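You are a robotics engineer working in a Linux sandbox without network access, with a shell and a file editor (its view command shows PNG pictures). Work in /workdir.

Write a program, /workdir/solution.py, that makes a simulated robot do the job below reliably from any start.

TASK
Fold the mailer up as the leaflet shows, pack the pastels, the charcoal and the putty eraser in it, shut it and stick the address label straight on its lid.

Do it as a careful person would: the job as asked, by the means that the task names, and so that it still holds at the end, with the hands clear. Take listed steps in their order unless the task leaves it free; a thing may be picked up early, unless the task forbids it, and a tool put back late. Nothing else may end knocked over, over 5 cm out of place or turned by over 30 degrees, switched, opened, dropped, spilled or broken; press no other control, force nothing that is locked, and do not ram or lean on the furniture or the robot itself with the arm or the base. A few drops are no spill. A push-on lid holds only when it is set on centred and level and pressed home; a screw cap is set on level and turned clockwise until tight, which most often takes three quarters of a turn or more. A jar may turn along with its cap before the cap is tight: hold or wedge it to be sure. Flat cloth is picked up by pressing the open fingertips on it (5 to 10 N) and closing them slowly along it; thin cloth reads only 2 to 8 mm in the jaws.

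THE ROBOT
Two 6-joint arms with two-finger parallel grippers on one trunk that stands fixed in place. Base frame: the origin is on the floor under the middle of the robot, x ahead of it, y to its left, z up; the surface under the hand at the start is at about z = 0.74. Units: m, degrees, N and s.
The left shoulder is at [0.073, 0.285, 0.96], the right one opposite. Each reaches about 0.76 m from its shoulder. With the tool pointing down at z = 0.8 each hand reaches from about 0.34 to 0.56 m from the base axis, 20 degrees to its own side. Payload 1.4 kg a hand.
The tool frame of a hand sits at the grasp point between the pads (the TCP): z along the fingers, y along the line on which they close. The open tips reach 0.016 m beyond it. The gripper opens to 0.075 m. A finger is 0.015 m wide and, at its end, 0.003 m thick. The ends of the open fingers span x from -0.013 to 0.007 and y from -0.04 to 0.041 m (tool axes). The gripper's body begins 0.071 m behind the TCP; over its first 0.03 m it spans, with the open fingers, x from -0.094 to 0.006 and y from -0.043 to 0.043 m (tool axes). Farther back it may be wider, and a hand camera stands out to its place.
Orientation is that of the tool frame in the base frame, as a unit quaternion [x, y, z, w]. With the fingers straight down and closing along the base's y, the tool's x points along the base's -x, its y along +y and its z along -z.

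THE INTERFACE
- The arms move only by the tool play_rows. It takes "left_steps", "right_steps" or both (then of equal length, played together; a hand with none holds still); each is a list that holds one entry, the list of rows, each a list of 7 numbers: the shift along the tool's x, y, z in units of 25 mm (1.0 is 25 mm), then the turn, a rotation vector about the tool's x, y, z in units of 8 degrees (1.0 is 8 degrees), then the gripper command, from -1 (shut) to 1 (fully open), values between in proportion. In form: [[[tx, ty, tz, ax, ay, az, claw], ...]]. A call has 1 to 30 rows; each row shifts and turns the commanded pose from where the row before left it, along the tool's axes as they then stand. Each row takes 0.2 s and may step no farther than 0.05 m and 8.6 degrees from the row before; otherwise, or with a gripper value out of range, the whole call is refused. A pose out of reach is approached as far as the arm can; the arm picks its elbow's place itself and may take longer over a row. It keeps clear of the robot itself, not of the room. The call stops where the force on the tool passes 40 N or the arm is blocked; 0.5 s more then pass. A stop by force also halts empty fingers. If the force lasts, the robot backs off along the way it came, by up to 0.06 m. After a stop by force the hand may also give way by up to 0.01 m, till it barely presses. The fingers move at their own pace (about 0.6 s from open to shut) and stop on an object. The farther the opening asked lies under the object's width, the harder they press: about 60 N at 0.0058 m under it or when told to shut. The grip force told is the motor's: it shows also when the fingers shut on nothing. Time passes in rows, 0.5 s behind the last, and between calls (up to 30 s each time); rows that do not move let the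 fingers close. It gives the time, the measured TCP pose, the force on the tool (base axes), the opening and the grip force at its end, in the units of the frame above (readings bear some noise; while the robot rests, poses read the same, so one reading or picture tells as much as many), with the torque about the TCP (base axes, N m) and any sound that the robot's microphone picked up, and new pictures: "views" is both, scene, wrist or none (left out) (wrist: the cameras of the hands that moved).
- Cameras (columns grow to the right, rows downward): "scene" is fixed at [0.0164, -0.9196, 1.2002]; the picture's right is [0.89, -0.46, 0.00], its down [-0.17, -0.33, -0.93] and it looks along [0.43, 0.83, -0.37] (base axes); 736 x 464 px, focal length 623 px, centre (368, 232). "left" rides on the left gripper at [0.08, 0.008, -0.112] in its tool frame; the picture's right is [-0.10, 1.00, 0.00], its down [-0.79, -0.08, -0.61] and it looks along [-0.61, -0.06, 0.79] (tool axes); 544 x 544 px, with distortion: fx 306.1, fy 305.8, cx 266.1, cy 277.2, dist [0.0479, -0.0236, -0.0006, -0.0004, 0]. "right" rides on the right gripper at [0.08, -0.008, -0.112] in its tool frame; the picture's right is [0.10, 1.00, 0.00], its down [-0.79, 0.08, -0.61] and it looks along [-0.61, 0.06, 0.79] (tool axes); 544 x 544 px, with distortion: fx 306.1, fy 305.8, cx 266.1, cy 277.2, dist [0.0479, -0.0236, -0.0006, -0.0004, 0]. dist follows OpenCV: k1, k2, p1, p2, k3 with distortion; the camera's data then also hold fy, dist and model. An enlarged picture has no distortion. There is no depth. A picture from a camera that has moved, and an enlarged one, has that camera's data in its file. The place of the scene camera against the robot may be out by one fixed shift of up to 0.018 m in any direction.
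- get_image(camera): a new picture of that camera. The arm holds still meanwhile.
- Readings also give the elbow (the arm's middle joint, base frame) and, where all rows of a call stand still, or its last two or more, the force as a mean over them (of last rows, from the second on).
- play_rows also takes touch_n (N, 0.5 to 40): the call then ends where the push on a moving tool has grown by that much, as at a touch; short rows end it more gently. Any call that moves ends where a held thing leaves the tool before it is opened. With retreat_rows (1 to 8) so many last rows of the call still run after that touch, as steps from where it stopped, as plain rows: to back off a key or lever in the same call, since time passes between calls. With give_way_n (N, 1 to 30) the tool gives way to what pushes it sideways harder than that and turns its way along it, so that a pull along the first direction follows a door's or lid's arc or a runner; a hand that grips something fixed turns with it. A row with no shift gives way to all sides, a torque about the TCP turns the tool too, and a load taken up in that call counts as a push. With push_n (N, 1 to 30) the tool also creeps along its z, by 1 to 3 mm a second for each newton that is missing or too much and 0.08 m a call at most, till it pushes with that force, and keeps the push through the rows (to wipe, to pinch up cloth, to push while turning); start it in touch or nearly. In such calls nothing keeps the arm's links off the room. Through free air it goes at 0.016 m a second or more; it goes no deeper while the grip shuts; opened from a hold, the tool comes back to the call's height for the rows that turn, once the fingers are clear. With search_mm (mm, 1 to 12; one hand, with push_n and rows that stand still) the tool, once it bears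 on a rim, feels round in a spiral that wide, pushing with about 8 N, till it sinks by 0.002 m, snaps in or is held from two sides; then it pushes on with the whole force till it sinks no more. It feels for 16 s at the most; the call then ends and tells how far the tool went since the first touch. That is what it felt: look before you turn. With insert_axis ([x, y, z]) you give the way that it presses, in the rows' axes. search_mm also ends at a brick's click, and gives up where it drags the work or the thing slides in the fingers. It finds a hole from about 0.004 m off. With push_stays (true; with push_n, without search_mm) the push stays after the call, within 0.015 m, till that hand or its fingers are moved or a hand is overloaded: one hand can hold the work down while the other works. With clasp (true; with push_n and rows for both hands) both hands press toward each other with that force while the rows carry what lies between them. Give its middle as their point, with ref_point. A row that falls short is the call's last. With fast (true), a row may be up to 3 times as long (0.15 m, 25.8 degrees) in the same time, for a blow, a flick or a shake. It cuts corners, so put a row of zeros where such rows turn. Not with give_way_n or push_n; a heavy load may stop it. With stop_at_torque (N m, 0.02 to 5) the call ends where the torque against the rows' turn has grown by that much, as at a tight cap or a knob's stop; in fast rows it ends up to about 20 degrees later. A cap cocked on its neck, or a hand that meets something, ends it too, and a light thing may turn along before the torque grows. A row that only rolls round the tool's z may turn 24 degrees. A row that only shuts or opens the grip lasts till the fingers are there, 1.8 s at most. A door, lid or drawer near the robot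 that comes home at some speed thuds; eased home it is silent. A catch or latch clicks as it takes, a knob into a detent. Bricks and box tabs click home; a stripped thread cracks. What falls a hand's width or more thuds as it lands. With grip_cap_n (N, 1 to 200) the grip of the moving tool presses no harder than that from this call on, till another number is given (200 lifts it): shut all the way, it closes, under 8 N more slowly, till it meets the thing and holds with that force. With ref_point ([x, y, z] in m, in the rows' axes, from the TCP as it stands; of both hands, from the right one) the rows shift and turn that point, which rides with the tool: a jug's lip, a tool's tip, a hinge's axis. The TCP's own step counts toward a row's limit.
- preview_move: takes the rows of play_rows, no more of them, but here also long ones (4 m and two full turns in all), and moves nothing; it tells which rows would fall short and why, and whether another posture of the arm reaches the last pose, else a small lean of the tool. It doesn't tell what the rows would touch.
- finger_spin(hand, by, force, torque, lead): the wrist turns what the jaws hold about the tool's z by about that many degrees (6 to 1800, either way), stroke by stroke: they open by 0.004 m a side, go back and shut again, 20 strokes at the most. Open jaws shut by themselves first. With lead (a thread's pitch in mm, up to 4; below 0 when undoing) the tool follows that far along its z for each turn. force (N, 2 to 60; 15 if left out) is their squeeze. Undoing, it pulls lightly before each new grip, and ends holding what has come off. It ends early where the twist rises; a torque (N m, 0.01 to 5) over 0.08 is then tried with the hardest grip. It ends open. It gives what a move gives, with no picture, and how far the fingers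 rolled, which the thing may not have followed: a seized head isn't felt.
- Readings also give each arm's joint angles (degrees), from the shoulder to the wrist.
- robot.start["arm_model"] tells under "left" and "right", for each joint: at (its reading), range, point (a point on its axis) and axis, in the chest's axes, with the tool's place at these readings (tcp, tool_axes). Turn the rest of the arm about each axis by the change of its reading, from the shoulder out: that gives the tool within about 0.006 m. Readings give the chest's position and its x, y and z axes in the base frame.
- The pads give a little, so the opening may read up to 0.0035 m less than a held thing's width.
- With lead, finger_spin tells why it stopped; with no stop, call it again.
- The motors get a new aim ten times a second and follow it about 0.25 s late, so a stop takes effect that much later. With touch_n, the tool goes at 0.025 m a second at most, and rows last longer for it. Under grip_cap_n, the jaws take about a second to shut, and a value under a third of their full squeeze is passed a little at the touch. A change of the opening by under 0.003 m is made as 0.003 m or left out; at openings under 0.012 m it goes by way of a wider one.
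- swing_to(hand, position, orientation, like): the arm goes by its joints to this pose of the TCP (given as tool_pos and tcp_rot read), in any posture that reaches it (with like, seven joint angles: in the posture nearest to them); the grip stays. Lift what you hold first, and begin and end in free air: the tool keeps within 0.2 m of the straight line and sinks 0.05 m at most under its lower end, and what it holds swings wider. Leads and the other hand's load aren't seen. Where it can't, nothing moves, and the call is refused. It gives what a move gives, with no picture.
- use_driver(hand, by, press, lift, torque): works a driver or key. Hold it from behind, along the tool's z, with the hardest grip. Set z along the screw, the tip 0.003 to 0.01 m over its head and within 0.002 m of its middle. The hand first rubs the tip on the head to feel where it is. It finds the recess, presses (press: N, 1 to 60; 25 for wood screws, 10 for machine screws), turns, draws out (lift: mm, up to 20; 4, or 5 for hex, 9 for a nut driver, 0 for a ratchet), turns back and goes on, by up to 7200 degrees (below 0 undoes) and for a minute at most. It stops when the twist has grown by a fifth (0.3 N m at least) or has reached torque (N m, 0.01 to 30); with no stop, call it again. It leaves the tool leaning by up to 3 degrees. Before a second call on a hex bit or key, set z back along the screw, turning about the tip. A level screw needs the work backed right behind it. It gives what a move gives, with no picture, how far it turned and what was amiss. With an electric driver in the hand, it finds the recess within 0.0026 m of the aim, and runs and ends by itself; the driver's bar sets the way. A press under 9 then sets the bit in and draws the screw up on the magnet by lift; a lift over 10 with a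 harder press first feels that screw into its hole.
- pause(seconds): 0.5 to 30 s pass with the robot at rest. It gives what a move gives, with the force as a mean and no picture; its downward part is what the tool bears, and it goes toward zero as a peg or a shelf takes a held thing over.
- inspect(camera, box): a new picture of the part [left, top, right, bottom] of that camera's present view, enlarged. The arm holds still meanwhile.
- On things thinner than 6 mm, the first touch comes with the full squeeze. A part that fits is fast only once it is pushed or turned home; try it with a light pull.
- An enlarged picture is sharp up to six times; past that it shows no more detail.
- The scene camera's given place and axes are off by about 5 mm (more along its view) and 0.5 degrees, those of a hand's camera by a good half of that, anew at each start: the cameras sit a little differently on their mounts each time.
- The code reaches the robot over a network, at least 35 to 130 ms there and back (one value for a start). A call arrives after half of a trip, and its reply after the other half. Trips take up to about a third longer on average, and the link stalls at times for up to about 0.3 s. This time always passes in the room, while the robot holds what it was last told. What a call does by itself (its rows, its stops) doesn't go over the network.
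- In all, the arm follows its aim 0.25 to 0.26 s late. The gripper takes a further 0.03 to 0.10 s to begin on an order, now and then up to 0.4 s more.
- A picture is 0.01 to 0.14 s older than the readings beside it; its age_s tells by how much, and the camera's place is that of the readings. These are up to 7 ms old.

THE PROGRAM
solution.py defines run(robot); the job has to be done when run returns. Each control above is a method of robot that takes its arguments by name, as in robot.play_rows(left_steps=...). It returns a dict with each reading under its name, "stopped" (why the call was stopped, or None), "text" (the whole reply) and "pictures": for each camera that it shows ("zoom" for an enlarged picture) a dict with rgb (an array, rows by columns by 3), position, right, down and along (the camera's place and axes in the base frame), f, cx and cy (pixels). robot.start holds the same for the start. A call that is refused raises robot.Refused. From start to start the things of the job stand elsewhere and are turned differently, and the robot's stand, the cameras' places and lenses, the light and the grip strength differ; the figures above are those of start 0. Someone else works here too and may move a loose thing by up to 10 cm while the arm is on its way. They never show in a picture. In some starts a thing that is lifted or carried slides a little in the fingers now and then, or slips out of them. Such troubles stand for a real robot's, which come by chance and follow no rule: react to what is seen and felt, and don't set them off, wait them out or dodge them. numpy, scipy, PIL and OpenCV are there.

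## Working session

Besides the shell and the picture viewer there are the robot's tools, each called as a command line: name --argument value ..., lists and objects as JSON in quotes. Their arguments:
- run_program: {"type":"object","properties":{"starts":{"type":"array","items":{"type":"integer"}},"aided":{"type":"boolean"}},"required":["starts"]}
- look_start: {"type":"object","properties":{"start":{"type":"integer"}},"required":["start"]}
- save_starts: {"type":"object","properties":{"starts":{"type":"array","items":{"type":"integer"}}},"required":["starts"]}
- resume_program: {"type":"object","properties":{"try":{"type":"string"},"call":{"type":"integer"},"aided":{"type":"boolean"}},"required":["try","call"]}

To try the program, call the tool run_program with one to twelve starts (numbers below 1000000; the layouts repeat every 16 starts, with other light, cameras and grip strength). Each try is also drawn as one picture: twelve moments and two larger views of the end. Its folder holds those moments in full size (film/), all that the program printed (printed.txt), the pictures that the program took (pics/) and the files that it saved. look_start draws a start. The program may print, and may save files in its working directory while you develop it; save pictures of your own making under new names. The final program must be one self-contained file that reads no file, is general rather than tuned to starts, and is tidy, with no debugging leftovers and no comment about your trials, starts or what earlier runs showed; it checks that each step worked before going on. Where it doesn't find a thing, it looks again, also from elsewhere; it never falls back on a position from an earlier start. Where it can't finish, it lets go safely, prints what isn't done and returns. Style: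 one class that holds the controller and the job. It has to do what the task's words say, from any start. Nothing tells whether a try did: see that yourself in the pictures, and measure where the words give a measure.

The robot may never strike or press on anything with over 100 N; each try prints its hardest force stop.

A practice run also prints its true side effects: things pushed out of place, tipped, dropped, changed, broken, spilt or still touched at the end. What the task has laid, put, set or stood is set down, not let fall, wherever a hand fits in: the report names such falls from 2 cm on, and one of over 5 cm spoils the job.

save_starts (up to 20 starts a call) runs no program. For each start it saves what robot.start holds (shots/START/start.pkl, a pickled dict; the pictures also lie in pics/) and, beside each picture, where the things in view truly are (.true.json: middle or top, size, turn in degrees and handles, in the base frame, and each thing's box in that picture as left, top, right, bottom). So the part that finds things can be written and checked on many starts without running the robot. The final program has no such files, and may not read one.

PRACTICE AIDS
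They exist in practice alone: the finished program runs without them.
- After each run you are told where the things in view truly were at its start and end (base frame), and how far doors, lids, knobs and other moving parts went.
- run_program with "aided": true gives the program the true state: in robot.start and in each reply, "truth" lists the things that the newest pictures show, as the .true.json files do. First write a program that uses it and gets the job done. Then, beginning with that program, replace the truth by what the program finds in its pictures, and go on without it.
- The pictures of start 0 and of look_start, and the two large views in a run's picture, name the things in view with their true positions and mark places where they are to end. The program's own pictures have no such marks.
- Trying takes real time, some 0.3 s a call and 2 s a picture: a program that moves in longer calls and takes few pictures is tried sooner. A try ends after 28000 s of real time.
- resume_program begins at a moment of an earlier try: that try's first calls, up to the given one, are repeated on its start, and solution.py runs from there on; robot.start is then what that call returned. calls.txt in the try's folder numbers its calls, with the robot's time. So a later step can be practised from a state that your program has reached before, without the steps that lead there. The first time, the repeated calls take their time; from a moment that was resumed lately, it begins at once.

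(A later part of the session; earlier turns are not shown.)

```bash
cd /workdir; cat dev/fin.py
```

```text
    # ------------------------------------------------------------ the goods

    def present_tray(self):
        """Slides the open mailer to where the right hand can load it."""
        self.home = flat_pose(0.39, np.clip(self.label[1, 3] - 0.355, -0.025, 0), -90)
        self.clamp("left" if self.mailer[1, 3] > 0 else "right")
        self.release(*HANDS)
        self.side_view("right", lid=(-45, 15))

    def grip_for(self, name, top):
        """A grip that the right hand can take with the thing in view: its turn on the thing's top, the hand's pose in
        that turned frame, and the thing's size along and across the fingers."""
        length, width, height = PRINTS[name].size
        for lean in (8, -12) if length < 60 else (8, 0):
            for yaw in (90, 270, 0, 180) if length < 60 else (0, 180):
                grip = SimpleNamespace(turn=pose(R=rz(yaw)), size=(width, length) if yaw % 180 else (length, width),
                                       pose=hand_at(np.array([PACKING[name][0], 0, 4.5 - height]) * MM, ry(lean) @ down(0)))
                goal = top @ grip.turn @ grip.pose
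                if (goal @ MOUNTS["right"])[0, 3] > PLATFORM_FRONT and self.can_reach("right", goal):
                    return grip
        raise Unfinished(f"the {name} can't be reached")

    def feel_down(self, h, level):
        """Lowers the fingertips until they, or what they hold, touch down at about this level, and takes the load off."""
        low = shifted(self.goal[h], (level - 6 * MM - apply(self.hand(h), POINT)[2]) * UP)
        self.move({h: shifted(low, 18 * MM * UP)}, speed=0.1)
        self.move({h: low}, speed=0.04, rest=1)
        self.move({h: shifted(low, max(apply(self.hand(h), POINT)[2] - level + 6 * MM, 0) * UP)})

    def take_hold(self, name, top, grip, beyond=0.0):
        """Shuts the fingers on a thing's sides, so far (mm) `beyond` the grip's place, and gives the hand's pose."""
        h, relative = "right", grip.turn @ shifted(grip.pose, (beyond * MM, 0, 0))
        self.glide({h: shifted(top @ grip.turn @ grip.pose, 60 * MM * UP)}, jaws=75)
        self.move({h: shifted(self.goal[h], -32 * MM * UP)}, rest=2)
        top = self.sight(h, name, top, least=0.5, reach=20, swing=12)
        require(top is not None, f"the camera has lost the {name}")
        self.move({h: shifted(top @ relative, 22 * MM * UP)}, jaws=grip.size[1] + 23, rest=1)
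        self.settle(h, self.goal[h], within=1.5 * MM, tries=2)
        self.feel_down(h, BOARD)
        self.move({h: shifted(self.goal[h], 3 * MM * UP)})
        self.jaws(h, 0, grip_cap_n=PACKING[name][1], rest=7)
        self.note(h, 'gripped')
        return top @ relative

    def make_room(self, name, top, grip):
        """Where other goods lie too near a thing for the fingers, slides it away by a free end; gives its top's new pose."""
        h, (length, width), frame = "right", grip.size, top @ grip.turn @ pose((PACKING[name][0] * MM, 0, 0))
        here = np.clip(top[:2, 3], np.min(GOODS_PLACES, 0), np.max(GOODS_PLACES, 0))
        others = {other: self.search(h, other, [here], top[2, 3], least=0.55, reach=120)
                  for other in list(PACKING)[list(PACKING).index(name) + 1:]}
        rims = np.vstack([np.empty((0, 3))] + [apply(inv(frame) @ T, rim(other)[0]) / MM
                                               for other, T in others.items() if T is not None])

        def room(beyond):
            near = rims[np.abs(rims[:, 0] - beyond + 3) < 15, 1]
            return np.array([np.min(s * near[s * near > 0] - width / 2, initial=48) for s in (-1, 1)])

        if room(0).min() > 19:
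            return top
        places = np.linspace(2 - length / 2, length / 2 - 2, 30) - PACKING[name][0]
        self.take_hold(name, top, grip, max(places, key=lambda beyond: min(room(beyond).min(), 20) - abs(beyond) / 100))
        aside = frame[:3, 1] * np.diff(room(0)) / 2 * MM
        self.move({h: shifted(self.goal[h], aside + 2 * MM * UP)}, speed=0.04, rest=1)
        self.note(h, 'aside')
        self.jaws(h, width + 9, grip_cap_n=200, rest=2)
        self.move({h: shifted(self.goal[h], 60 * MM * UP)})
        return shifted(top, aside)

    def put_in(self, name, top):
        """Carries a thing over the mailer's side and sets it on the floor, the hand leaning away from the nearer wall."""
        h, grip, (end, row) = "right", self.grip_for(name, top), PACKING[name][2]
        length, width = grip.size
        place = self.mailer @ pose(np.array([end + length / 2, row, 2 + PRINTS[name].size[2]]) * MM, rx(row / 2.2))
        over = place @ pose(98 * MM * UP) @ grip.pose

        def check_hold():
            if self.gap(h) < 10 * MM:
                self.set_down = None
            require(abs(self.gap(h) / MM - width) < 6, f"the fingers don't hold the {name}")

        around = self.take_hold(name, self.make_room(name, top, grip), grip)
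        self.set_down = h, around
        self.move({h: shifted(around, (TABLE + 0.12 - around[2, 3]) * UP)}, speed=0.1)
        check_hold()
        self.glide({h: shifted(over, self.mailer[:3, 0] * (0.28 - (end + length / 2) * MM))})
        check_hold()
        self.move({h: over}, rest=1)
        self.note(h, 'over')
        self.set_down = h, place @ grip.pose
        self.settle(h, over, within=1.5 * MM, tries=2)
        self.move({h: shifted(self.goal[h], place[:3, 2] * -72 * MM)}, speed=0.1)
        check_hold()
        self.feel_down(h, TABLE + 9 * MM)
        self.note(h, 'set')
        self.jaws(h, width + 9, grip_cap_n=200, rest=2)
        self.set_down = None
        self.move({h: shifted(self.goal[h], place[:3, 2] * 98 * MM)})

    def pack(self, name):
        h, height = "right", PRINTS[name].size[2] * MM
        top = self.search(h, name, GOODS_PLACES, BOARD + height)
        if top is not None and (np.abs(inv(self.mailer) @ top)[:2, 3] > (0.095, 0.06)).any():
            self.put_in(name, top)
        self.side_view(h, lid=(-45, 15))
        self.glide({h: self.facing((95, -25, 275), (15, 0, 20))}, jaws=75, rest=2)
        top = self.sight(h, name, self.mailer @ pose((CARD + height) * UP), least=0.45, reach=70)
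        require(top is not None, f"the {name} can't be seen in the mailer")
        x, y = (inv(self.mailer) @ top)[:2, 3] / MM
        self.say('in mailer', round(x), round(y))
        if name == "charcoal" and -4 < y < 32:
            self.nudge_back(x, y - PRINTS[name].size[1] / 2)

    def nudge_back(self, x, face):
        """Slides what has been set down to the back wall, which leaves the front of the floor free."""
        h, R = "right", ry(8) @ down(0)
        self.hover(h, (x, face - 15), R, jaws=0)
        self.move({h: self.at((x, face - 15, 32), R)}, rest=1)
        self.move({h: [self.at((x, face - 15, 9), R), self.at((x, 23, 9), R)]}, speed=0.04, rest=1)
        self.note(h, 'nudged')
        self.move({h: [self.at((x, 0, z), R) for z in (20, 130)]})
        self.side_view(h, lid=(-45, 15))

    # ------------------------------------------------------------ the label

    def find_label(self):
        places = LABEL_PLACES if self.label is None else [self.label[:2, 3]] + LABEL_PLACES
        label = self.search("left", "label", places, FEEDER, swing=24)
        require(label is not None, "the label can't be found")
        self.label = label

    def on_label(self, pitch=46, twist=0):
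        """How the left hand is turned on the label: where that lies near the robot's body, it leans away from this."""
        return rx(pitch) @ rz(twist) @ ry(np.interp(self.label[0, 3], (0.315, 0.34), (-38, -30))) @ down(0)

    def take_label(self):
        """Pinches the end that overhangs the feeder and lifts the label off."""
        def by(y, z, steeper=0):
            return self.label @ hand_at(np.array([-4, y, z]) * MM, self.on_label(pitch - steeper, twist), CORNER)

        way_in = (-36, 70, 6), (-43, 34, 6), (-45, 14, 6), (-37, 0)
        self.find_label()
        self.jaws("left", 50, rest=1)
        for pitch, twist in LABEL_GRIPS:
            if self.can_reach("left", *(shifted(by(*row), (-5 * MM, 0, 0)) for row in way_in)):
                break
        self.glide({"left": by(*way_in[0])})
        self.move({"left": by(*way_in[1])}, speed=0.08, rest=2)
        seen = fit_label(self.look("left"), [self.label], np.array([10 * MM] * 3 + [0.04] * 3))
        require(seen is not None, "the label isn't where it was seen")
        self.say('label off', (apply(inv(self.label) @ seen, (0, -0.04, 0)) - (0, -0.04, 0)) / MM, pitch, twist)
        self.label = shifted(self.label, apply(seen, (0, -0.04, 0)) - apply(self.label, (0, -0.04, 0)))
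        self.move({"left": [by(*row) for row in way_in[2:]]}, speed=0.05, rest=1)
        self.settle("left", self.goal["left"], within=1.5 * MM, tries=2)
        self.note("left", 'at label', CORNER)
        self.jaws("left", 40)
        self.set_down = "left", by(-38, 14)
        self.move({"left": [by(-37, 3), by(-37, 10)]}, jaws=[18, 0], speed=0.01, rest=3)
        self.note("left", 'label pinched', CORNER)
        self.move({"left": [by(-34, 35), by(-20, 80), by(-10, 125)]}, speed=0.05)

    def lay_label(self):
        """Measures how the label hangs in the fingers, sets its far edge on the lid and lays it down from there."""
        def holding(y, z):
            return self.at((7, y, 72 + z), self.on_label(), CORNER)

        pinched = inv(holding(0, 0)) @ self.mailer @ pose(np.array([11, 0, 72]) * MM, rx(-54.5))
        hangs = [pinched @ pose(R=rz(angle)) @ pose((0, 37 * MM, 0)) for angle in (0, -12, 12, -24, 24)]
        spread = np.array([6 * MM, 5 * MM, 2 * MM, 0.04, 0.02, 0.12])
        self.glide({"left": holding(-25, 125)})
        for y in (-25, -10, -35):
            self.move({"left": holding(y, 92)}, speed=0.06, rest=3)
            seen = fit_label(self.look("right"), [self.hand("left") @ T for T in hangs], spread, free=84)
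            if seen is not None:
                break
        require(seen is not None, "the label isn't in the fingers")
        slip = inv(self.hand("left") @ hangs[0]) @ seen
        self.say('slip', slip[:3, 3] / MM, yaw_of(slip))
        mend = hangs[0] @ inv(flat_pose(*slip[:2, 3], yaw_of(slip), 0)) @ inv(hangs[0])
        way = [holding(y, z) @ mend for y, z in LAYING]
        self.move({"left": way[:2]}, speed=0.04, rest=2)
        self.note("left", 'ready', CORNER)
        lag = apply(way[1], CORNER) - apply(self.hand("left"), CORNER)
        way = [shifted(T, lag) for T in way[2:] if self.over_lid(T)]
        self.move({"left": way}, speed=0.03, rest=1)
        self.set_down = None
        self.note("left", 'laid', CORNER)
        R = rx(5) @ ry(28) @ down(0)
        self.glide({"right": self.at((50, 30, 125), R)}, jaws=0)
        self.dab((5, 30), R)
        self.jaws("left", 16, rest=3)
        self.move({"left": [shifted(way[-1], self.mailer[:3, :3] @ k * MM) for k in ((0, -42, 2), (0, -48, 54))]}, speed=0.04)
        self.park("left")
        self.lift_off("right", height=90)

    def over_lid(self, T):
        """Whether a hand in this pose keeps clear of the shut mailer."""
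        points = np.vstack([(hull[:, None] * u + hull * (1 - u)).reshape(-1, 3) for hull in hand_hulls(0.016) for u in (0.25, 0.5)])
        return not (np.abs(apply(inv(self.mailer) @ T, points)) < (0.098, 0.057, 0.069)).all(1).any()

    def dab(self, spot, R):
        z = 72 + 0.04 * spot[1] + 7 * abs(R[2, 0])
        self.move({"right": self.at((*spot, z + 12), R)}, speed=0.1)
        self.move({"right": [self.at((*spot, z - 1), R), self.pressing("right", (*spot, z), R, -9 * UP)]}, speed=0.05, rest=1)

    def label_on_lid(self):
        self.glide({"right": self.facing((200, 20, 260), (13, 10, 85))}, jaws=75, rest=2)
        return self.sight("right", "label", self.mailer @ pose(72 * MM * UP), least=0.15, reach=40, swing=30)

    def stick_label(self):
        self.home = flat_pose(0.39, 0.04, -102)
        self.slide_home(75, 74, within=14)
        if self.label_on_lid() is None:
            self.tried(self.locate, "right")
            self.take_label()
            self.lay_label()

    def press_label(self):
        """Presses the label on from its far end to its near one, and checks how it lies."""
        R = rx(8) @ ry(12) @ down(0)
        self.glide({"right": self.at((11, 40, 100), R)}, jaws=0)
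        for y in np.linspace(47.5, -47.5, 6):
            for x in (11, -13, 35):
                self.dab((x, y), R)
                self.move({"right": shifted(self.hand("right"), 10 * MM * UP)})
            self.note("right", 'dab')
        self.lift_off("right", height=150)
        label = self.label_on_lid()
        require(label is not None, "the label isn't seen on the lid")
        self.say('on lid', (inv(self.mailer) @ label)[:2, 3] / MM, yaw_of(inv(self.mailer) @ label))
        require(abs(yaw_of(inv(self.mailer) @ label)) < 8, "the label lies askew")
        self.park("right")

    # ------------------------------------------------------------ the whole job

    def stand_back(self, h):
        """Opens a hand a little and takes it up and away, leaning it as the arm's reach asks."""
        self.withdraw(h, opening=self.gap(h) / MM + 12, by=15)
        R = (inv(self.mailer) @ self.hand(h))[:3, :3]
        point = (self.tip(h) - 50 * R[:, 2]) * (1, 1, 0) + 175 * UP
        goals = [self.at(point, rx(lean) @ R) for lean in (0, 15, 30)]
        self.glide({h: max(goals, key=lambda T: min(any_inverse(self.chain[h], self.errors[h], T)[1], 3))})

    def let_go(self, keep=()):
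        """Sets down what a hand carries and takes the hands clear, but for one that has a panel to `keep`."""
        if self.set_down:
            (h, T), self.set_down = self.set_down, None
            self.move({h: [shifted(T, max(0.0, self.goal[h][2, 3] - T[2, 3]) * UP), T]}, speed=0.08)
        for h in sorted(HANDS, key=lambda h: h in self.holding):
            if h not in self.holding and np.abs(self.aimed[h] - PARKED).max() > 1 and self.tip(h)[2] < 165:
                self.stand_back(h)
            if self.holding.get(h) not in keep or not MM < self.gap(h) < 9 * MM:
                self.release(h)

    def look_again(self, creases):
        """Finds the mailer anew, and how the creases that were last worked on stand."""
        doubt = {name: (-45, 125) for name in creases if name not in self.locked}
        for h in HANDS if any(name.endswith("L") for name in creases) else HANDS[::-1]:
            if h not in self.holding:
                if self.tried(self.side_view, h, **doubt):
                    return
                self.park(h)

    def tried(self, action, *args, **options):
        try:
            action(*args, **options)
            return True
        except (Unfinished, self.robot.Refused, np.linalg.LinAlgError) as trouble:
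            print("Trouble:", trouble)
            self.troubled(trouble)
            return False

    def attempt(self, step, creases):
        for keep in [("front", "lid")] * 2 + [()] * 3:
            if self.tried(step):
                return True
            if self.mailer is not None:
                if not self.tried(self.let_go, keep):
                    self.tried(self.let_go)
                self.tried(self.look_again, creases)
        return False

    def steps(self):
        """The job: each step's name, its method and the creases that it works on."""
        h, g = HANDS if self.home is None or self.label[1, 3] > min(0.355, self.label[0, 3]) else HANDS[::-1]
        H, G = h[0].upper(), g[0].upper()
        return [("find the mailer", self.survey, []),
                ("lay the blank square", self.square_up, []),
                ("fold up the front wall", partial(self.front_wall, h), ["front"]),
                ("fold in one front ear", partial(self.front_ear, g), ["front", "fear" + G]),
                ("fold in the other front ear", partial(self.front_ear, h), ["front", "fear" + H]),
                ("fold up the back wall", partial(self.back_wall, h), ["back", "lid"]),
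                ("roll in one side", partial(self.side, h), ["back", "lid", "outer" + H, "inner" + H]),
                ("roll in the other side", partial(self.side, g), ["outer" + G, "inner" + G]),
                ("set the mailer ready", self.present_tray, ["lid"]),
                *[(f"pack the {name}", partial(self.pack, name), ["lid"]) for name in PACKING],
                ("fold the tuck flap", self.fold_tuck, ["lid", "tuck"]),
                ("fold the right wing", partial(self.fold_wing, "right"), ["lid", "wingR"]),
                ("fold the left wing", partial(self.fold_wing, "left"), ["lid", "wingL"]),
                ("shut the lid", self.shut, ["lid"]),
                ("lay the label on the lid", self.stick_label, []),
                ("press the label on", self.press_label, [])]

    def run(self, first=0):
        for i in range(first, len(self.steps())):
            name, step, creases = self.steps()[i]
            self.starting(i, name)
            if not self.attempt(step, creases):
                print("Not done:", "; ".join(name for name, _, _ in self.steps()[i:]))
                return
        print("The mailer is folded, packed, shut and labelled.")
```

```bash
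cd /workdir; cat dev/ctl.py; sed -n 258,268p dev/fold.py
```

```text
# ---------------------------------------------------------------- the job

PARKED = np.array([-8, 4, 101, 73, 90, -8.0])
SURVEY = np.array([(0, 21, 103, 67, 51, -8), (27, -18, 144, -1, 81, 26), (72, 7, 120, 52, 134, -43),
                   (57, 53, 52, 76, 104, -74), (63, 38, 62, 78, 130, 66)], float)
# Where the mailer is sought, from where it should be: shifts (mm) and a turn.
GUESSES = [(0, 0, 0), (0, -10, -4), (0, -10, 4), (0, 12, 0), (70, 0, 0), (-70, 0, 0), (0, 70, 0), (0, -70, 0),
           (0, 25, 25), (0, 25, -25), (60, 60, 0), (-60, 60, 0), (60, -60, 0), (-60, -60, 0)]
POINT = np.array([0, 0, TIP])
UP = np.array([0, 0, 1.0])
# The ways of the fingertips that work on a side: their place across the mailer and above the table (mm), the hand's
# lean, the opening (mm), the push across and up (N), and the angles of the outer wall, the wall's top and the inner wall.
RAISING = np.array([
    (215, 7, 2, 72, 0, 0, 0, 0, 15), (207, 8, 4, 72, -2.5, 0, 0, 0, 16), (203, 25, 13, 64, -3, 1, 0, 3, 22),
    (195, 44, 25, 54, -3, 1, 2, 7, 31), (181, 59, 32, 46, -2.5, 1, 8, 10, 35), (163, 79, 30, 44, -2, 1, 20, 10, 37),
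    (136, 100, 20, 44, -2.5, 1, 40, 10, 36), (105, 112, 10, 44, -2.5, 1, 61, 8, 32), (82, 115, 5, 44, -2.5, 0, 76, 7, 29),
    (135, 105, 20, 50, 0, 0, 53, 1, 19), (188, 90, 34, 50, 0, 0, 33, 0, 22)], float)
CREASING = np.array([
    (152, 39, 35, 36, 0, 0, 33, 0, 22), (152, 39, 35, 0, 0, 0, 34, 15, 5), (157, 31, 14, 0, 2, -3, 31, 43, 2),
    (161, 22, -7, 0, 2, -4, 18, 77, 2), (163, 12, -28, 0, 1.5, -4, 6, 96, 16), (145, 48, -10, 0, 0, 0, 42, 57, 1),
    (145, 48, -10, 30, 0, 0, 31, 50, 18), (138, 95, -10, 40, 0, 0, 31, 50, 18), (140, 145, 0, 50, 0, 0, 31, 50, 18)], float)
ROLLING = np.array([
    (200, 120, 30, 60, 0, 0, 31, 50, 18), (195, 78, 30, 60, 0, 0, 31, 50, 18), (140, 64, 30, 60, -2, 0, 51, 73, 24),
    (105, 70, 28, 54, -3, -1, 73, 72, 23), (86, 62, 25, 44, -3, -3, 82, 77, 26), (84, 48, 16, 38, -3, -4, 88, 92, 33),
    (85, 33, 6, 34, -2, -3, 90, 95, 48), (87, 16, 0, 32, -1, 0, 90, 92, 66)], float)
WING_CORNER = np.array([141, 243, 0]) * MM
OVER_SIDE = rx(20) @ down(-90)
SIDE_HOME = {"fear": 89.6, "bear": 89.6, "outer": 89.6, "top": 86, "inner": 93}
LID_GRIP = {h: grip_on("lid", (s * 76, 184), (-s * 0.77, -0.64), (s, 0)) for h, s in SIDE.items()}
TUCK_REST = 66
CORNER = np.array([-7.5 * MM, 0, TIP])
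# The way of the fingertips that lay the label down: their place along the lid and above it (mm).
LAYING = [(20.5, 92), (12, 83), (6.5, 77), (-4, 66), (-13, 54), (-20, 40), (-23, 27), (-25, 16)]
# The pitch and twist with which a hand can take the label, the best first; the later ones keep farther from the body.
LABEL_GRIPS = [(46, 0), (43, 0), (40, 0), (40, -5), (38, -8), (36, -12), (34, -18)]
PLATFORM_FRONT = 0.15
BOARD, FEEDER = TABLE + 8 * MM, TABLE + 75 * MM
GOODS_PLACES = [(0.4, -0.35), (0.26, -0.37), (0.5, -0.34), (0.33, -0.46), (0.44, -0.48), (0.3, -0.24), (0.42, -0.22)]
LABEL_PLACES = [(0.39, 0.38), (0.3, 0.36), (0.47, 0.4), (0.36, 0.5), (0.36, 0.25)]
# For each of the goods: how far from its middle it is gripped (mm), with what force (N), and where in the mailer
# its left end is set down (mm).
PACKING = {"charcoal": (10, 10, (-63, 8)), "pastels": (18, 10, (-73, -13)), "putty eraser": (0, 6, (33, -13))}


class Unfinished(Exception):
    """A step has not had its effect."""


def require(condition, trouble):
    if not condition:
        raise Unfinished(trouble)


class Job:
    """The controller of both arms, what is known of the mailer, and the steps of the job."""

    def __init__(self, robot):
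        self.robot = robot
        self.reply = robot.start
        chest = np.array(robot.start["chest position"])
        self.chain = {h: make_chain(robot.start["arm_model"][h], chest) for h in HANDS}
        self.errors = {h: ERROR_MEAN.copy() for h in HANDS}
        self.mount = dict(MOUNTS)
        self.heading = {h: np.zeros(6) for h in HANDS}
        self.opening = {h: 75 for h in HANDS}
        self.command, self.aimed, self.goal = {}, {}, {}
        self.resync()
        self.adrift = set()
        self.mailer = self.home = self.label = self.carrier = self.clamping = self.pin = self.set_down = None
        self.angles = dict.fromkeys(list(PANELS)[1:], 0.0)
        self.locked = set()
        self.holding = {}
        self.clicks = 0

    # ------------------------------------------------------------ readings

    def joints(self, h):
        return np.array(self.reply[h + "_joint angles"])[JOINTS]

    def read_pose(self, h):
        return pose(self.reply[h + "_tool_pos"], Rotation.from_quat(self.reply[h + "_tcp_rot"]).as_matrix())

    def gap(self, h):
        return self.reply[h + "_finger_gap"]

    def force(self, h):
        return np.array(self.reply[h + "_wrist_force"])

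    def hand(self, h):
        """Where the hand truly is."""
        q, chain = self.joints(h), self.chain[h]
        return self.read_pose(h) @ inv(forward(chain, q)[0]) @ self.posed(h, q - PLAY * self.heading[h])

    def posed(self, h, q):
        return true_forward(self.chain[h], self.errors[h], q)

    def tip(self, h, local=POINT):
        """A point of the hand in the mailer's frame, in millimetres."""
        return apply(inv(self.mailer) @ self.hand(h), local) / MM

    def take(self, reply):
        before = {h: self.joints(h) for h in HANDS}
        self.reply = reply
        self.clicks += reply["text"].count("click")
        for h in HANDS:
            moved = self.joints(h) - before[h]
            self.heading[h] = np.clip(self.heading[h] + moved / 0.15 * (np.abs(moved) > 0.15), -1, 1)
        if self.carrier:
            h, grip = self.carrier
            T = self.hand(h) @ grip
            self.mailer = flat_pose(T[0, 3], T[1, 3], yaw_of(T))

    def attach(self, h):
        """From now on the mailer is taken to move with this hand."""
        self.carrier = h, inv(self.hand(h)) @ self.mailer

    def aim_at(self, h, q):
        self.command[h], self.aimed[h], self.goal[h] = forward(self.chain[h], q)[0], q, self.posed(h, q)

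    def resync(self):
        for h in HANDS:
            self.command[h], self.aimed[h], self.goal[h] = self.read_pose(h), self.joints(h), self.hand(h)

    # ------------------------------------------------------------ motion

    def at(self, point, R, local=POINT):
        """The hand's pose with its point `local` on `point` (mm) and turned by R, both in the mailer's frame."""
        return self.mailer @ hand_at(np.array(point, float) * MM, R, local)

    def posture(self, h, goal):
        q, margin = any_inverse(self.chain[h], self.errors[h], goal)
        if margin < 0.5:
            raise Unfinished(f"the {h} hand can't reach {np.round(goal[:3, 3], 3)}: {np.round(q)}")
        return q

    def pressing(self, h, point, R, force, local=POINT, moment=(0, 0, 0)):
        """As `at`, but so far beyond that the soft joints push there with `force` and twist with `moment`."""
        q = self.posture(h, self.at(point, R, local))
        T, points, axes = forward(self.chain[h], q)
        M = self.mailer[:3, :3]
        torque = np.cross(axes, apply(T, local) - points) @ M @ force + axes @ M @ moment
        return self.posed(h, q + np.degrees(torque / STIFFNESS))

    def move(self, paths, speed=0.15, rest=0, jaws=None, halts=3, **options):
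        """Takes each hand through its poses, in step with the other; `jaws` is the opening (mm), or one for each pose."""
        paths = {h: [p] if isinstance(p, np.ndarray) else list(p) for h, p in paths.items()}
        legs = max(map(len, paths.values()))
        paths = {h: [self.goal[h]] + p + p[-1:] * (legs - len(p)) for h, p in paths.items()}
        goals, marks = {h: [] for h in paths}, []
        for i in range(legs):
            steps = [untwist(inv(p[i]) @ p[i + 1]) for p in paths.values()]
            n = max(max(np.linalg.norm(s[:3]) / (0.2 * speed), np.degrees(np.linalg.norm(s[3:])) / 7.5) for s in steps)
            n = max(1, int(np.ceil(n - 1e-6)))
            marks.append(n + (marks[-1] if marks else -1))
            for h, p in paths.items():
                goals[h] += [blend(p[i], p[i + 1], k / n) for k in range(1, n)] + [p[i + 1]]
        goals = {h: g + g[-1:] * rest for h, g in goals.items()}
        openings = {h: np.interp(range(len(g)), marks, np.broadcast_to(self.opening[h] if jaws is None else jaws, legs))
                    for h, g in goals.items()}
        postures = {h: self.plan(h, g) for h, g in goals.items()}
        count = marks[-1] + 1 + rest
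        for i in range(0, count, 30):
            rows = {h + "_steps": [self.rows(h, q[i:i + 30], openings[h][i:i + 30])] for h, q in postures.items()}
            self.take(self.robot.play_rows(**rows, **options))
            halt = re.search(r"(?:stopped in|the arm can:) rows? (\d+)", self.reply["text"])
            done = i + int(halt[1]) if halt else min(i + 30, count)
            for h in goals:
                self.aim_at(h, postures[h][done - 1])
                self.opening[h] = openings[h][done - 1]
            if halt or self.reply["stopped"]:
                self.after_halt(goals)
                require(halts, "an arm is halted time and again")
                if done < count:
                    self.move({h: g[done:] for h, g in goals.items()}, speed, halts=halts - 1,
                              jaws=None if jaws is None else openings[h][done:], **options)
                return

    def after_halt(self, moving):
        """Readies the hands to take up a move that has ended early, unless an arm has met something."""
        stopped, idle = self.reply["stopped"], {h: self.goal[h] for h in HANDS if h not in moving}
        self.adrift.update(HANDS if stopped else moving)
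        if stopped:
            self.resync()
            require("left the tool" in stopped, stopped)
            if idle:
                self.move(idle, speed=0.05, halts=1)
        else:
            short = re.search(r"short by ([\d.]+) m and ([\d.]+) deg", self.reply["text"])
            require(short and float(short[1]) < 0.012 and float(short[2]) < 6, "an arm fell short of its aim")

    def plan(self, h, goals):
        postures = [self.aimed[h]]
        for goal in goals:
            q, margin = inverse(self.chain[h], self.errors[h], goal, postures[-1])
            require(margin > 0.3, f"the {h} hand can't reach {np.round(goal[:3, 3], 3)}")
            postures.append(q)
        return postures[1:]

    def rows(self, h, postures, openings):
        poses = [self.command[h]] + [forward(self.chain[h], q)[0] for q in postures]
        steps = [untwist(inv(a) @ b) for a, b in zip(poses, poses[1:])]
        return [np.r_[step[:3] / 0.025, np.degrees(step[3:]) / 8, np.clip(opening / 37.5 - 1, -1, 1)].tolist()
                for step, opening in zip(steps, openings)]

    def glide(self, goals, **options):
        """Takes each hand by its joints to a pose or a posture."""
        ends = {h: g if g.ndim == 1 else self.posture(h, g) for h, g in goals.items()}
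        n = max(int(np.abs(q - self.aimed[h]).max() / 4.5) + 1 for h, q in ends.items())
        return self.move({h: [self.posed(h, k) for k in np.linspace(self.aimed[h], q, n + 1)[1:]]
                          for h, q in ends.items()}, speed=0.24, **options)

    def can_reach(self, h, first, *others):
        """Whether the hand can glide to the first pose and go on through the others."""
        ends, margins = zip(*(any_inverse(self.chain[h], self.errors[h], goal) for goal in (first, *others)))
        if min(margins) < 4:
            return False
        postures = [*np.linspace(self.aimed[h], ends[0], 9)[1:], *ends[1:]]
        rows = self.rows(h, postures, [self.opening[h]] * len(postures))
        return "short" not in self.robot.preview_move(**{h + "_steps": [rows]})["text"]

    def jaws(self, h, opening, **options):
        self.move({h: self.goal[h]}, jaws=opening, **options)

    def rise(self, *hands, height=0.94):
        self.move({h: shifted(self.goal[h], (0, 0, max(0.0, height - self.goal[h][2, 3]))) for h in hands})

    def park(self, *hands):
        """Takes the hands out of the way, where one that has been halted gets an exact aim again."""
        away = {h: PARKED for h in hands if np.abs(self.aimed[h] - PARKED).max() > 1}
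        if away:
            self.glide(away)
        self.adrift.update(h for h in hands if np.abs(self.joints(h) - PARKED).max() > 2.5)
        for h in sorted(self.adrift.intersection(hands)):
            T = self.command[h]
            self.take(self.robot.swing_to(hand=h, position=T[:3, 3].tolist(), like=self.reply[h + "_joint angles"],
                                          orientation=Rotation.from_matrix(T[:3, :3]).as_quat().tolist()))
            self.adrift.remove(h)

    def settle(self, h, goal, within=1.0 * MM, tries=3, local=POINT):
        """Shifts the command until the fingertips rest at `goal`."""
        for _ in range(tries):
            miss = apply(goal, local) - apply(self.hand(h), local)
            if np.linalg.norm(miss) < within:
                break
            self.move({h: shifted(self.goal[h], miss)}, rest=1)

    # ------------------------------------------------------------ seeing

    def look(self, h):
        view = make_view(self.robot.get_image(camera=h)["pictures"][h])
        view.hand, view.gap, view.q = h, self.gap(h), self.joints(h) - PLAY * self.heading[h]
        view.slip = view.T @ inv(MOUNTS[h]) @ inv(forward(self.chain[h], self.joints(h))[0])
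        view.T = view.slip @ self.posed(h, view.q) @ self.mount[h]
        hide(view, [apply(inv(self.mount[h]), hull) for hull in hand_hulls(view.gap)], 6)
        g = OTHER[h]
        joints = forward(self.chain[g], self.joints(g))[1]
        links = [(self.hand(g), hull) for hull in hand_hulls(self.gap(g)) + WRIST_HULLS]
        links += [(np.eye(4), np.vstack([joints[i] + BALL, joints[i + 1] + BALL])) for i in (2, 3)]
        hide(view, [apply(inv(view.T) @ T, hull) for T, hull in links], 8)
        return view

    def facing(self, eye, target, frame=None):
        """The hand's pose that shows `target` from `eye` (mm) in the part of the picture that the fingers leave free."""
        R = aim(np.subtract(target, eye), -UP) @ ry(15)
        return (self.mailer if frame is None else frame) @ hand_at(np.multiply(eye, MM), R, MOUNTS["left"][:3, 3] * (1, 0, 1))

    def locate(self, h, **doubt):
        """Learns the mailer's place and shape from the hand's camera; the named creases may stand anywhere in a range."""
        view, best = self.look(h), None
        loose = [name for name, angle in self.angles.items() if abs(angle) > 3 and name not in self.locked]
        for x, y, yaw in GUESSES:
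            far = np.hypot(x, y) > 20
            if best and (far or best.share > 0.75):
                break
            fit = fit_mailer(view, self.mailer @ flat_pose(x * MM, y * MM, yaw, 0), self.angles, doubt, loose)
            if fit and fit.share > (best.share if best else 0.6 if far else 0.45):
                best = fit
        self.seen(view, best, doubt)
        require(best, "the mailer isn't seen where it was")
        self.mailer, self.angles = best.mailer, best.angles
        if self.carrier:
            self.attach(self.carrier[0])

    def side_view(self, h, **doubt):
        self.glide({h: self.facing((SIDE[h] * 260, -110, 270), (SIDE[h] * 90, 0, 35))}, rest=2)
        self.locate(h, **doubt)

    def sight(self, h, name, near, least=0.68, **search):
        """The pose of a thing's top, if the hand's camera shows it in the plane of `near`."""
        top, score = find_print(self.look(h), name, near, **search)
        self.sighted(name, top, score)
        return top if score > least else None

    def search(self, h, name, places, level, **search):
        """Looks down at one place after another, and gives the pose of a thing's top as soon as it shows."""
        for x, y in places:
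            near = flat_pose(x, y, -90, level)
            eye = 0, min((0.26 - x) * 700, -15), (1.05 - level) / MM
            self.glide({h: self.facing(eye, (0, 0, 0), near)}, jaws=75, rest=2)
            top = self.sight(h, name, near, **search)
            if top is not None:
                return top
        return None

    def survey(self):
        """Looks at the flat blank from many postures to learn where it and the hands truly are."""
        views = []
        self.rise(*HANDS)
        self.park(*HANDS)
        for h in HANDS:
            for i, q in enumerate(SURVEY):
                self.glide({h: q}, jaws=0 if i == 3 else 75, rest=2)
                view = self.look(h)
                view.blank, view.information, share = fit_blank(view, find_blank(view)[0])
                self.say(h[0] + '%.2f' % share)
                if share > 0.7:
                    views.append(view)
            self.park(h)
            require(sum(view.hand == h for view in views) > 2, f"the {h} hand's camera doesn't show the blank")
        misfit = self.calibrate(views)
        self.say('misfit', np.round(misfit, 1))
        require(misfit.max() < 12, "the pictures of the blank don't agree")

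    def calibrate(self, views):
        """Fits the arms' errors and the blank's place to the pictures of the flat blank."""
        n = len(ERROR_MEAN)
        for h in HANDS:
            self.mount[h] = fit_mount(h, [v for v in views if v.hand == h])
        noise = np.diag(np.array([0.4 * MM] * 3 + [0.002] * 3) ** 2)
        roots = [np.linalg.inv(np.linalg.cholesky(9 * np.linalg.inv(v.information) + noise)) for v in views]

        def residual(x):
            parts = []
            for v, root in zip(views, roots):
                errors = x[:n] if v.hand == "left" else x[n:2 * n]
                camera = v.slip @ true_forward(self.chain[v.hand], errors, v.q) @ self.mount[v.hand]
                parts.append(root @ untwist(inv(camera) @ flat_pose(*x[-3:]) @ inv(v.blank)))
            return np.concatenate(parts)

        seen = views[-1].T @ views[-1].blank
        place = [seen[0, 3], seen[1, 3], yaw_of(seen)]
        x = prior = np.r_[ERROR_MEAN, ERROR_MEAN, place]
        spread = np.r_[ERROR_SPREAD, ERROR_SPREAD, 0.1, 0.1, 20]
        for scale in (200, 20, 4):
            x, _, r = solve(residual, x, prior, spread, scale, sigma=1, rounds=2)
        self.errors, self.mailer = {"left": x[:n], "right": x[n:2 * n]}, flat_pose(*x[-3:])
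        for h in HANDS:
            self.goal[h] = self.posed(h, self.aimed[h])
        return np.abs(r).reshape(-1, 6).max(1)
        """Holds the mailer by its front wall, slides it to its working place and presses it to the table."""
        upright = 89 if self.locked else 92
        if self.holding.get(h) != "front":
            self.release(*HANDS)
            self.pinch_front(h, upright, lean)
        elif self.at_home(10) and h not in self.adrift:
            return
        self.carrier, grip = None, self.clamping
        self.mailer = self.home
        self.move({h: self.at(*self.held(grip, front=upright))}, speed=0.06, rest=1)
        self.settle(h, self.goal[h], within=3 * MM)
```

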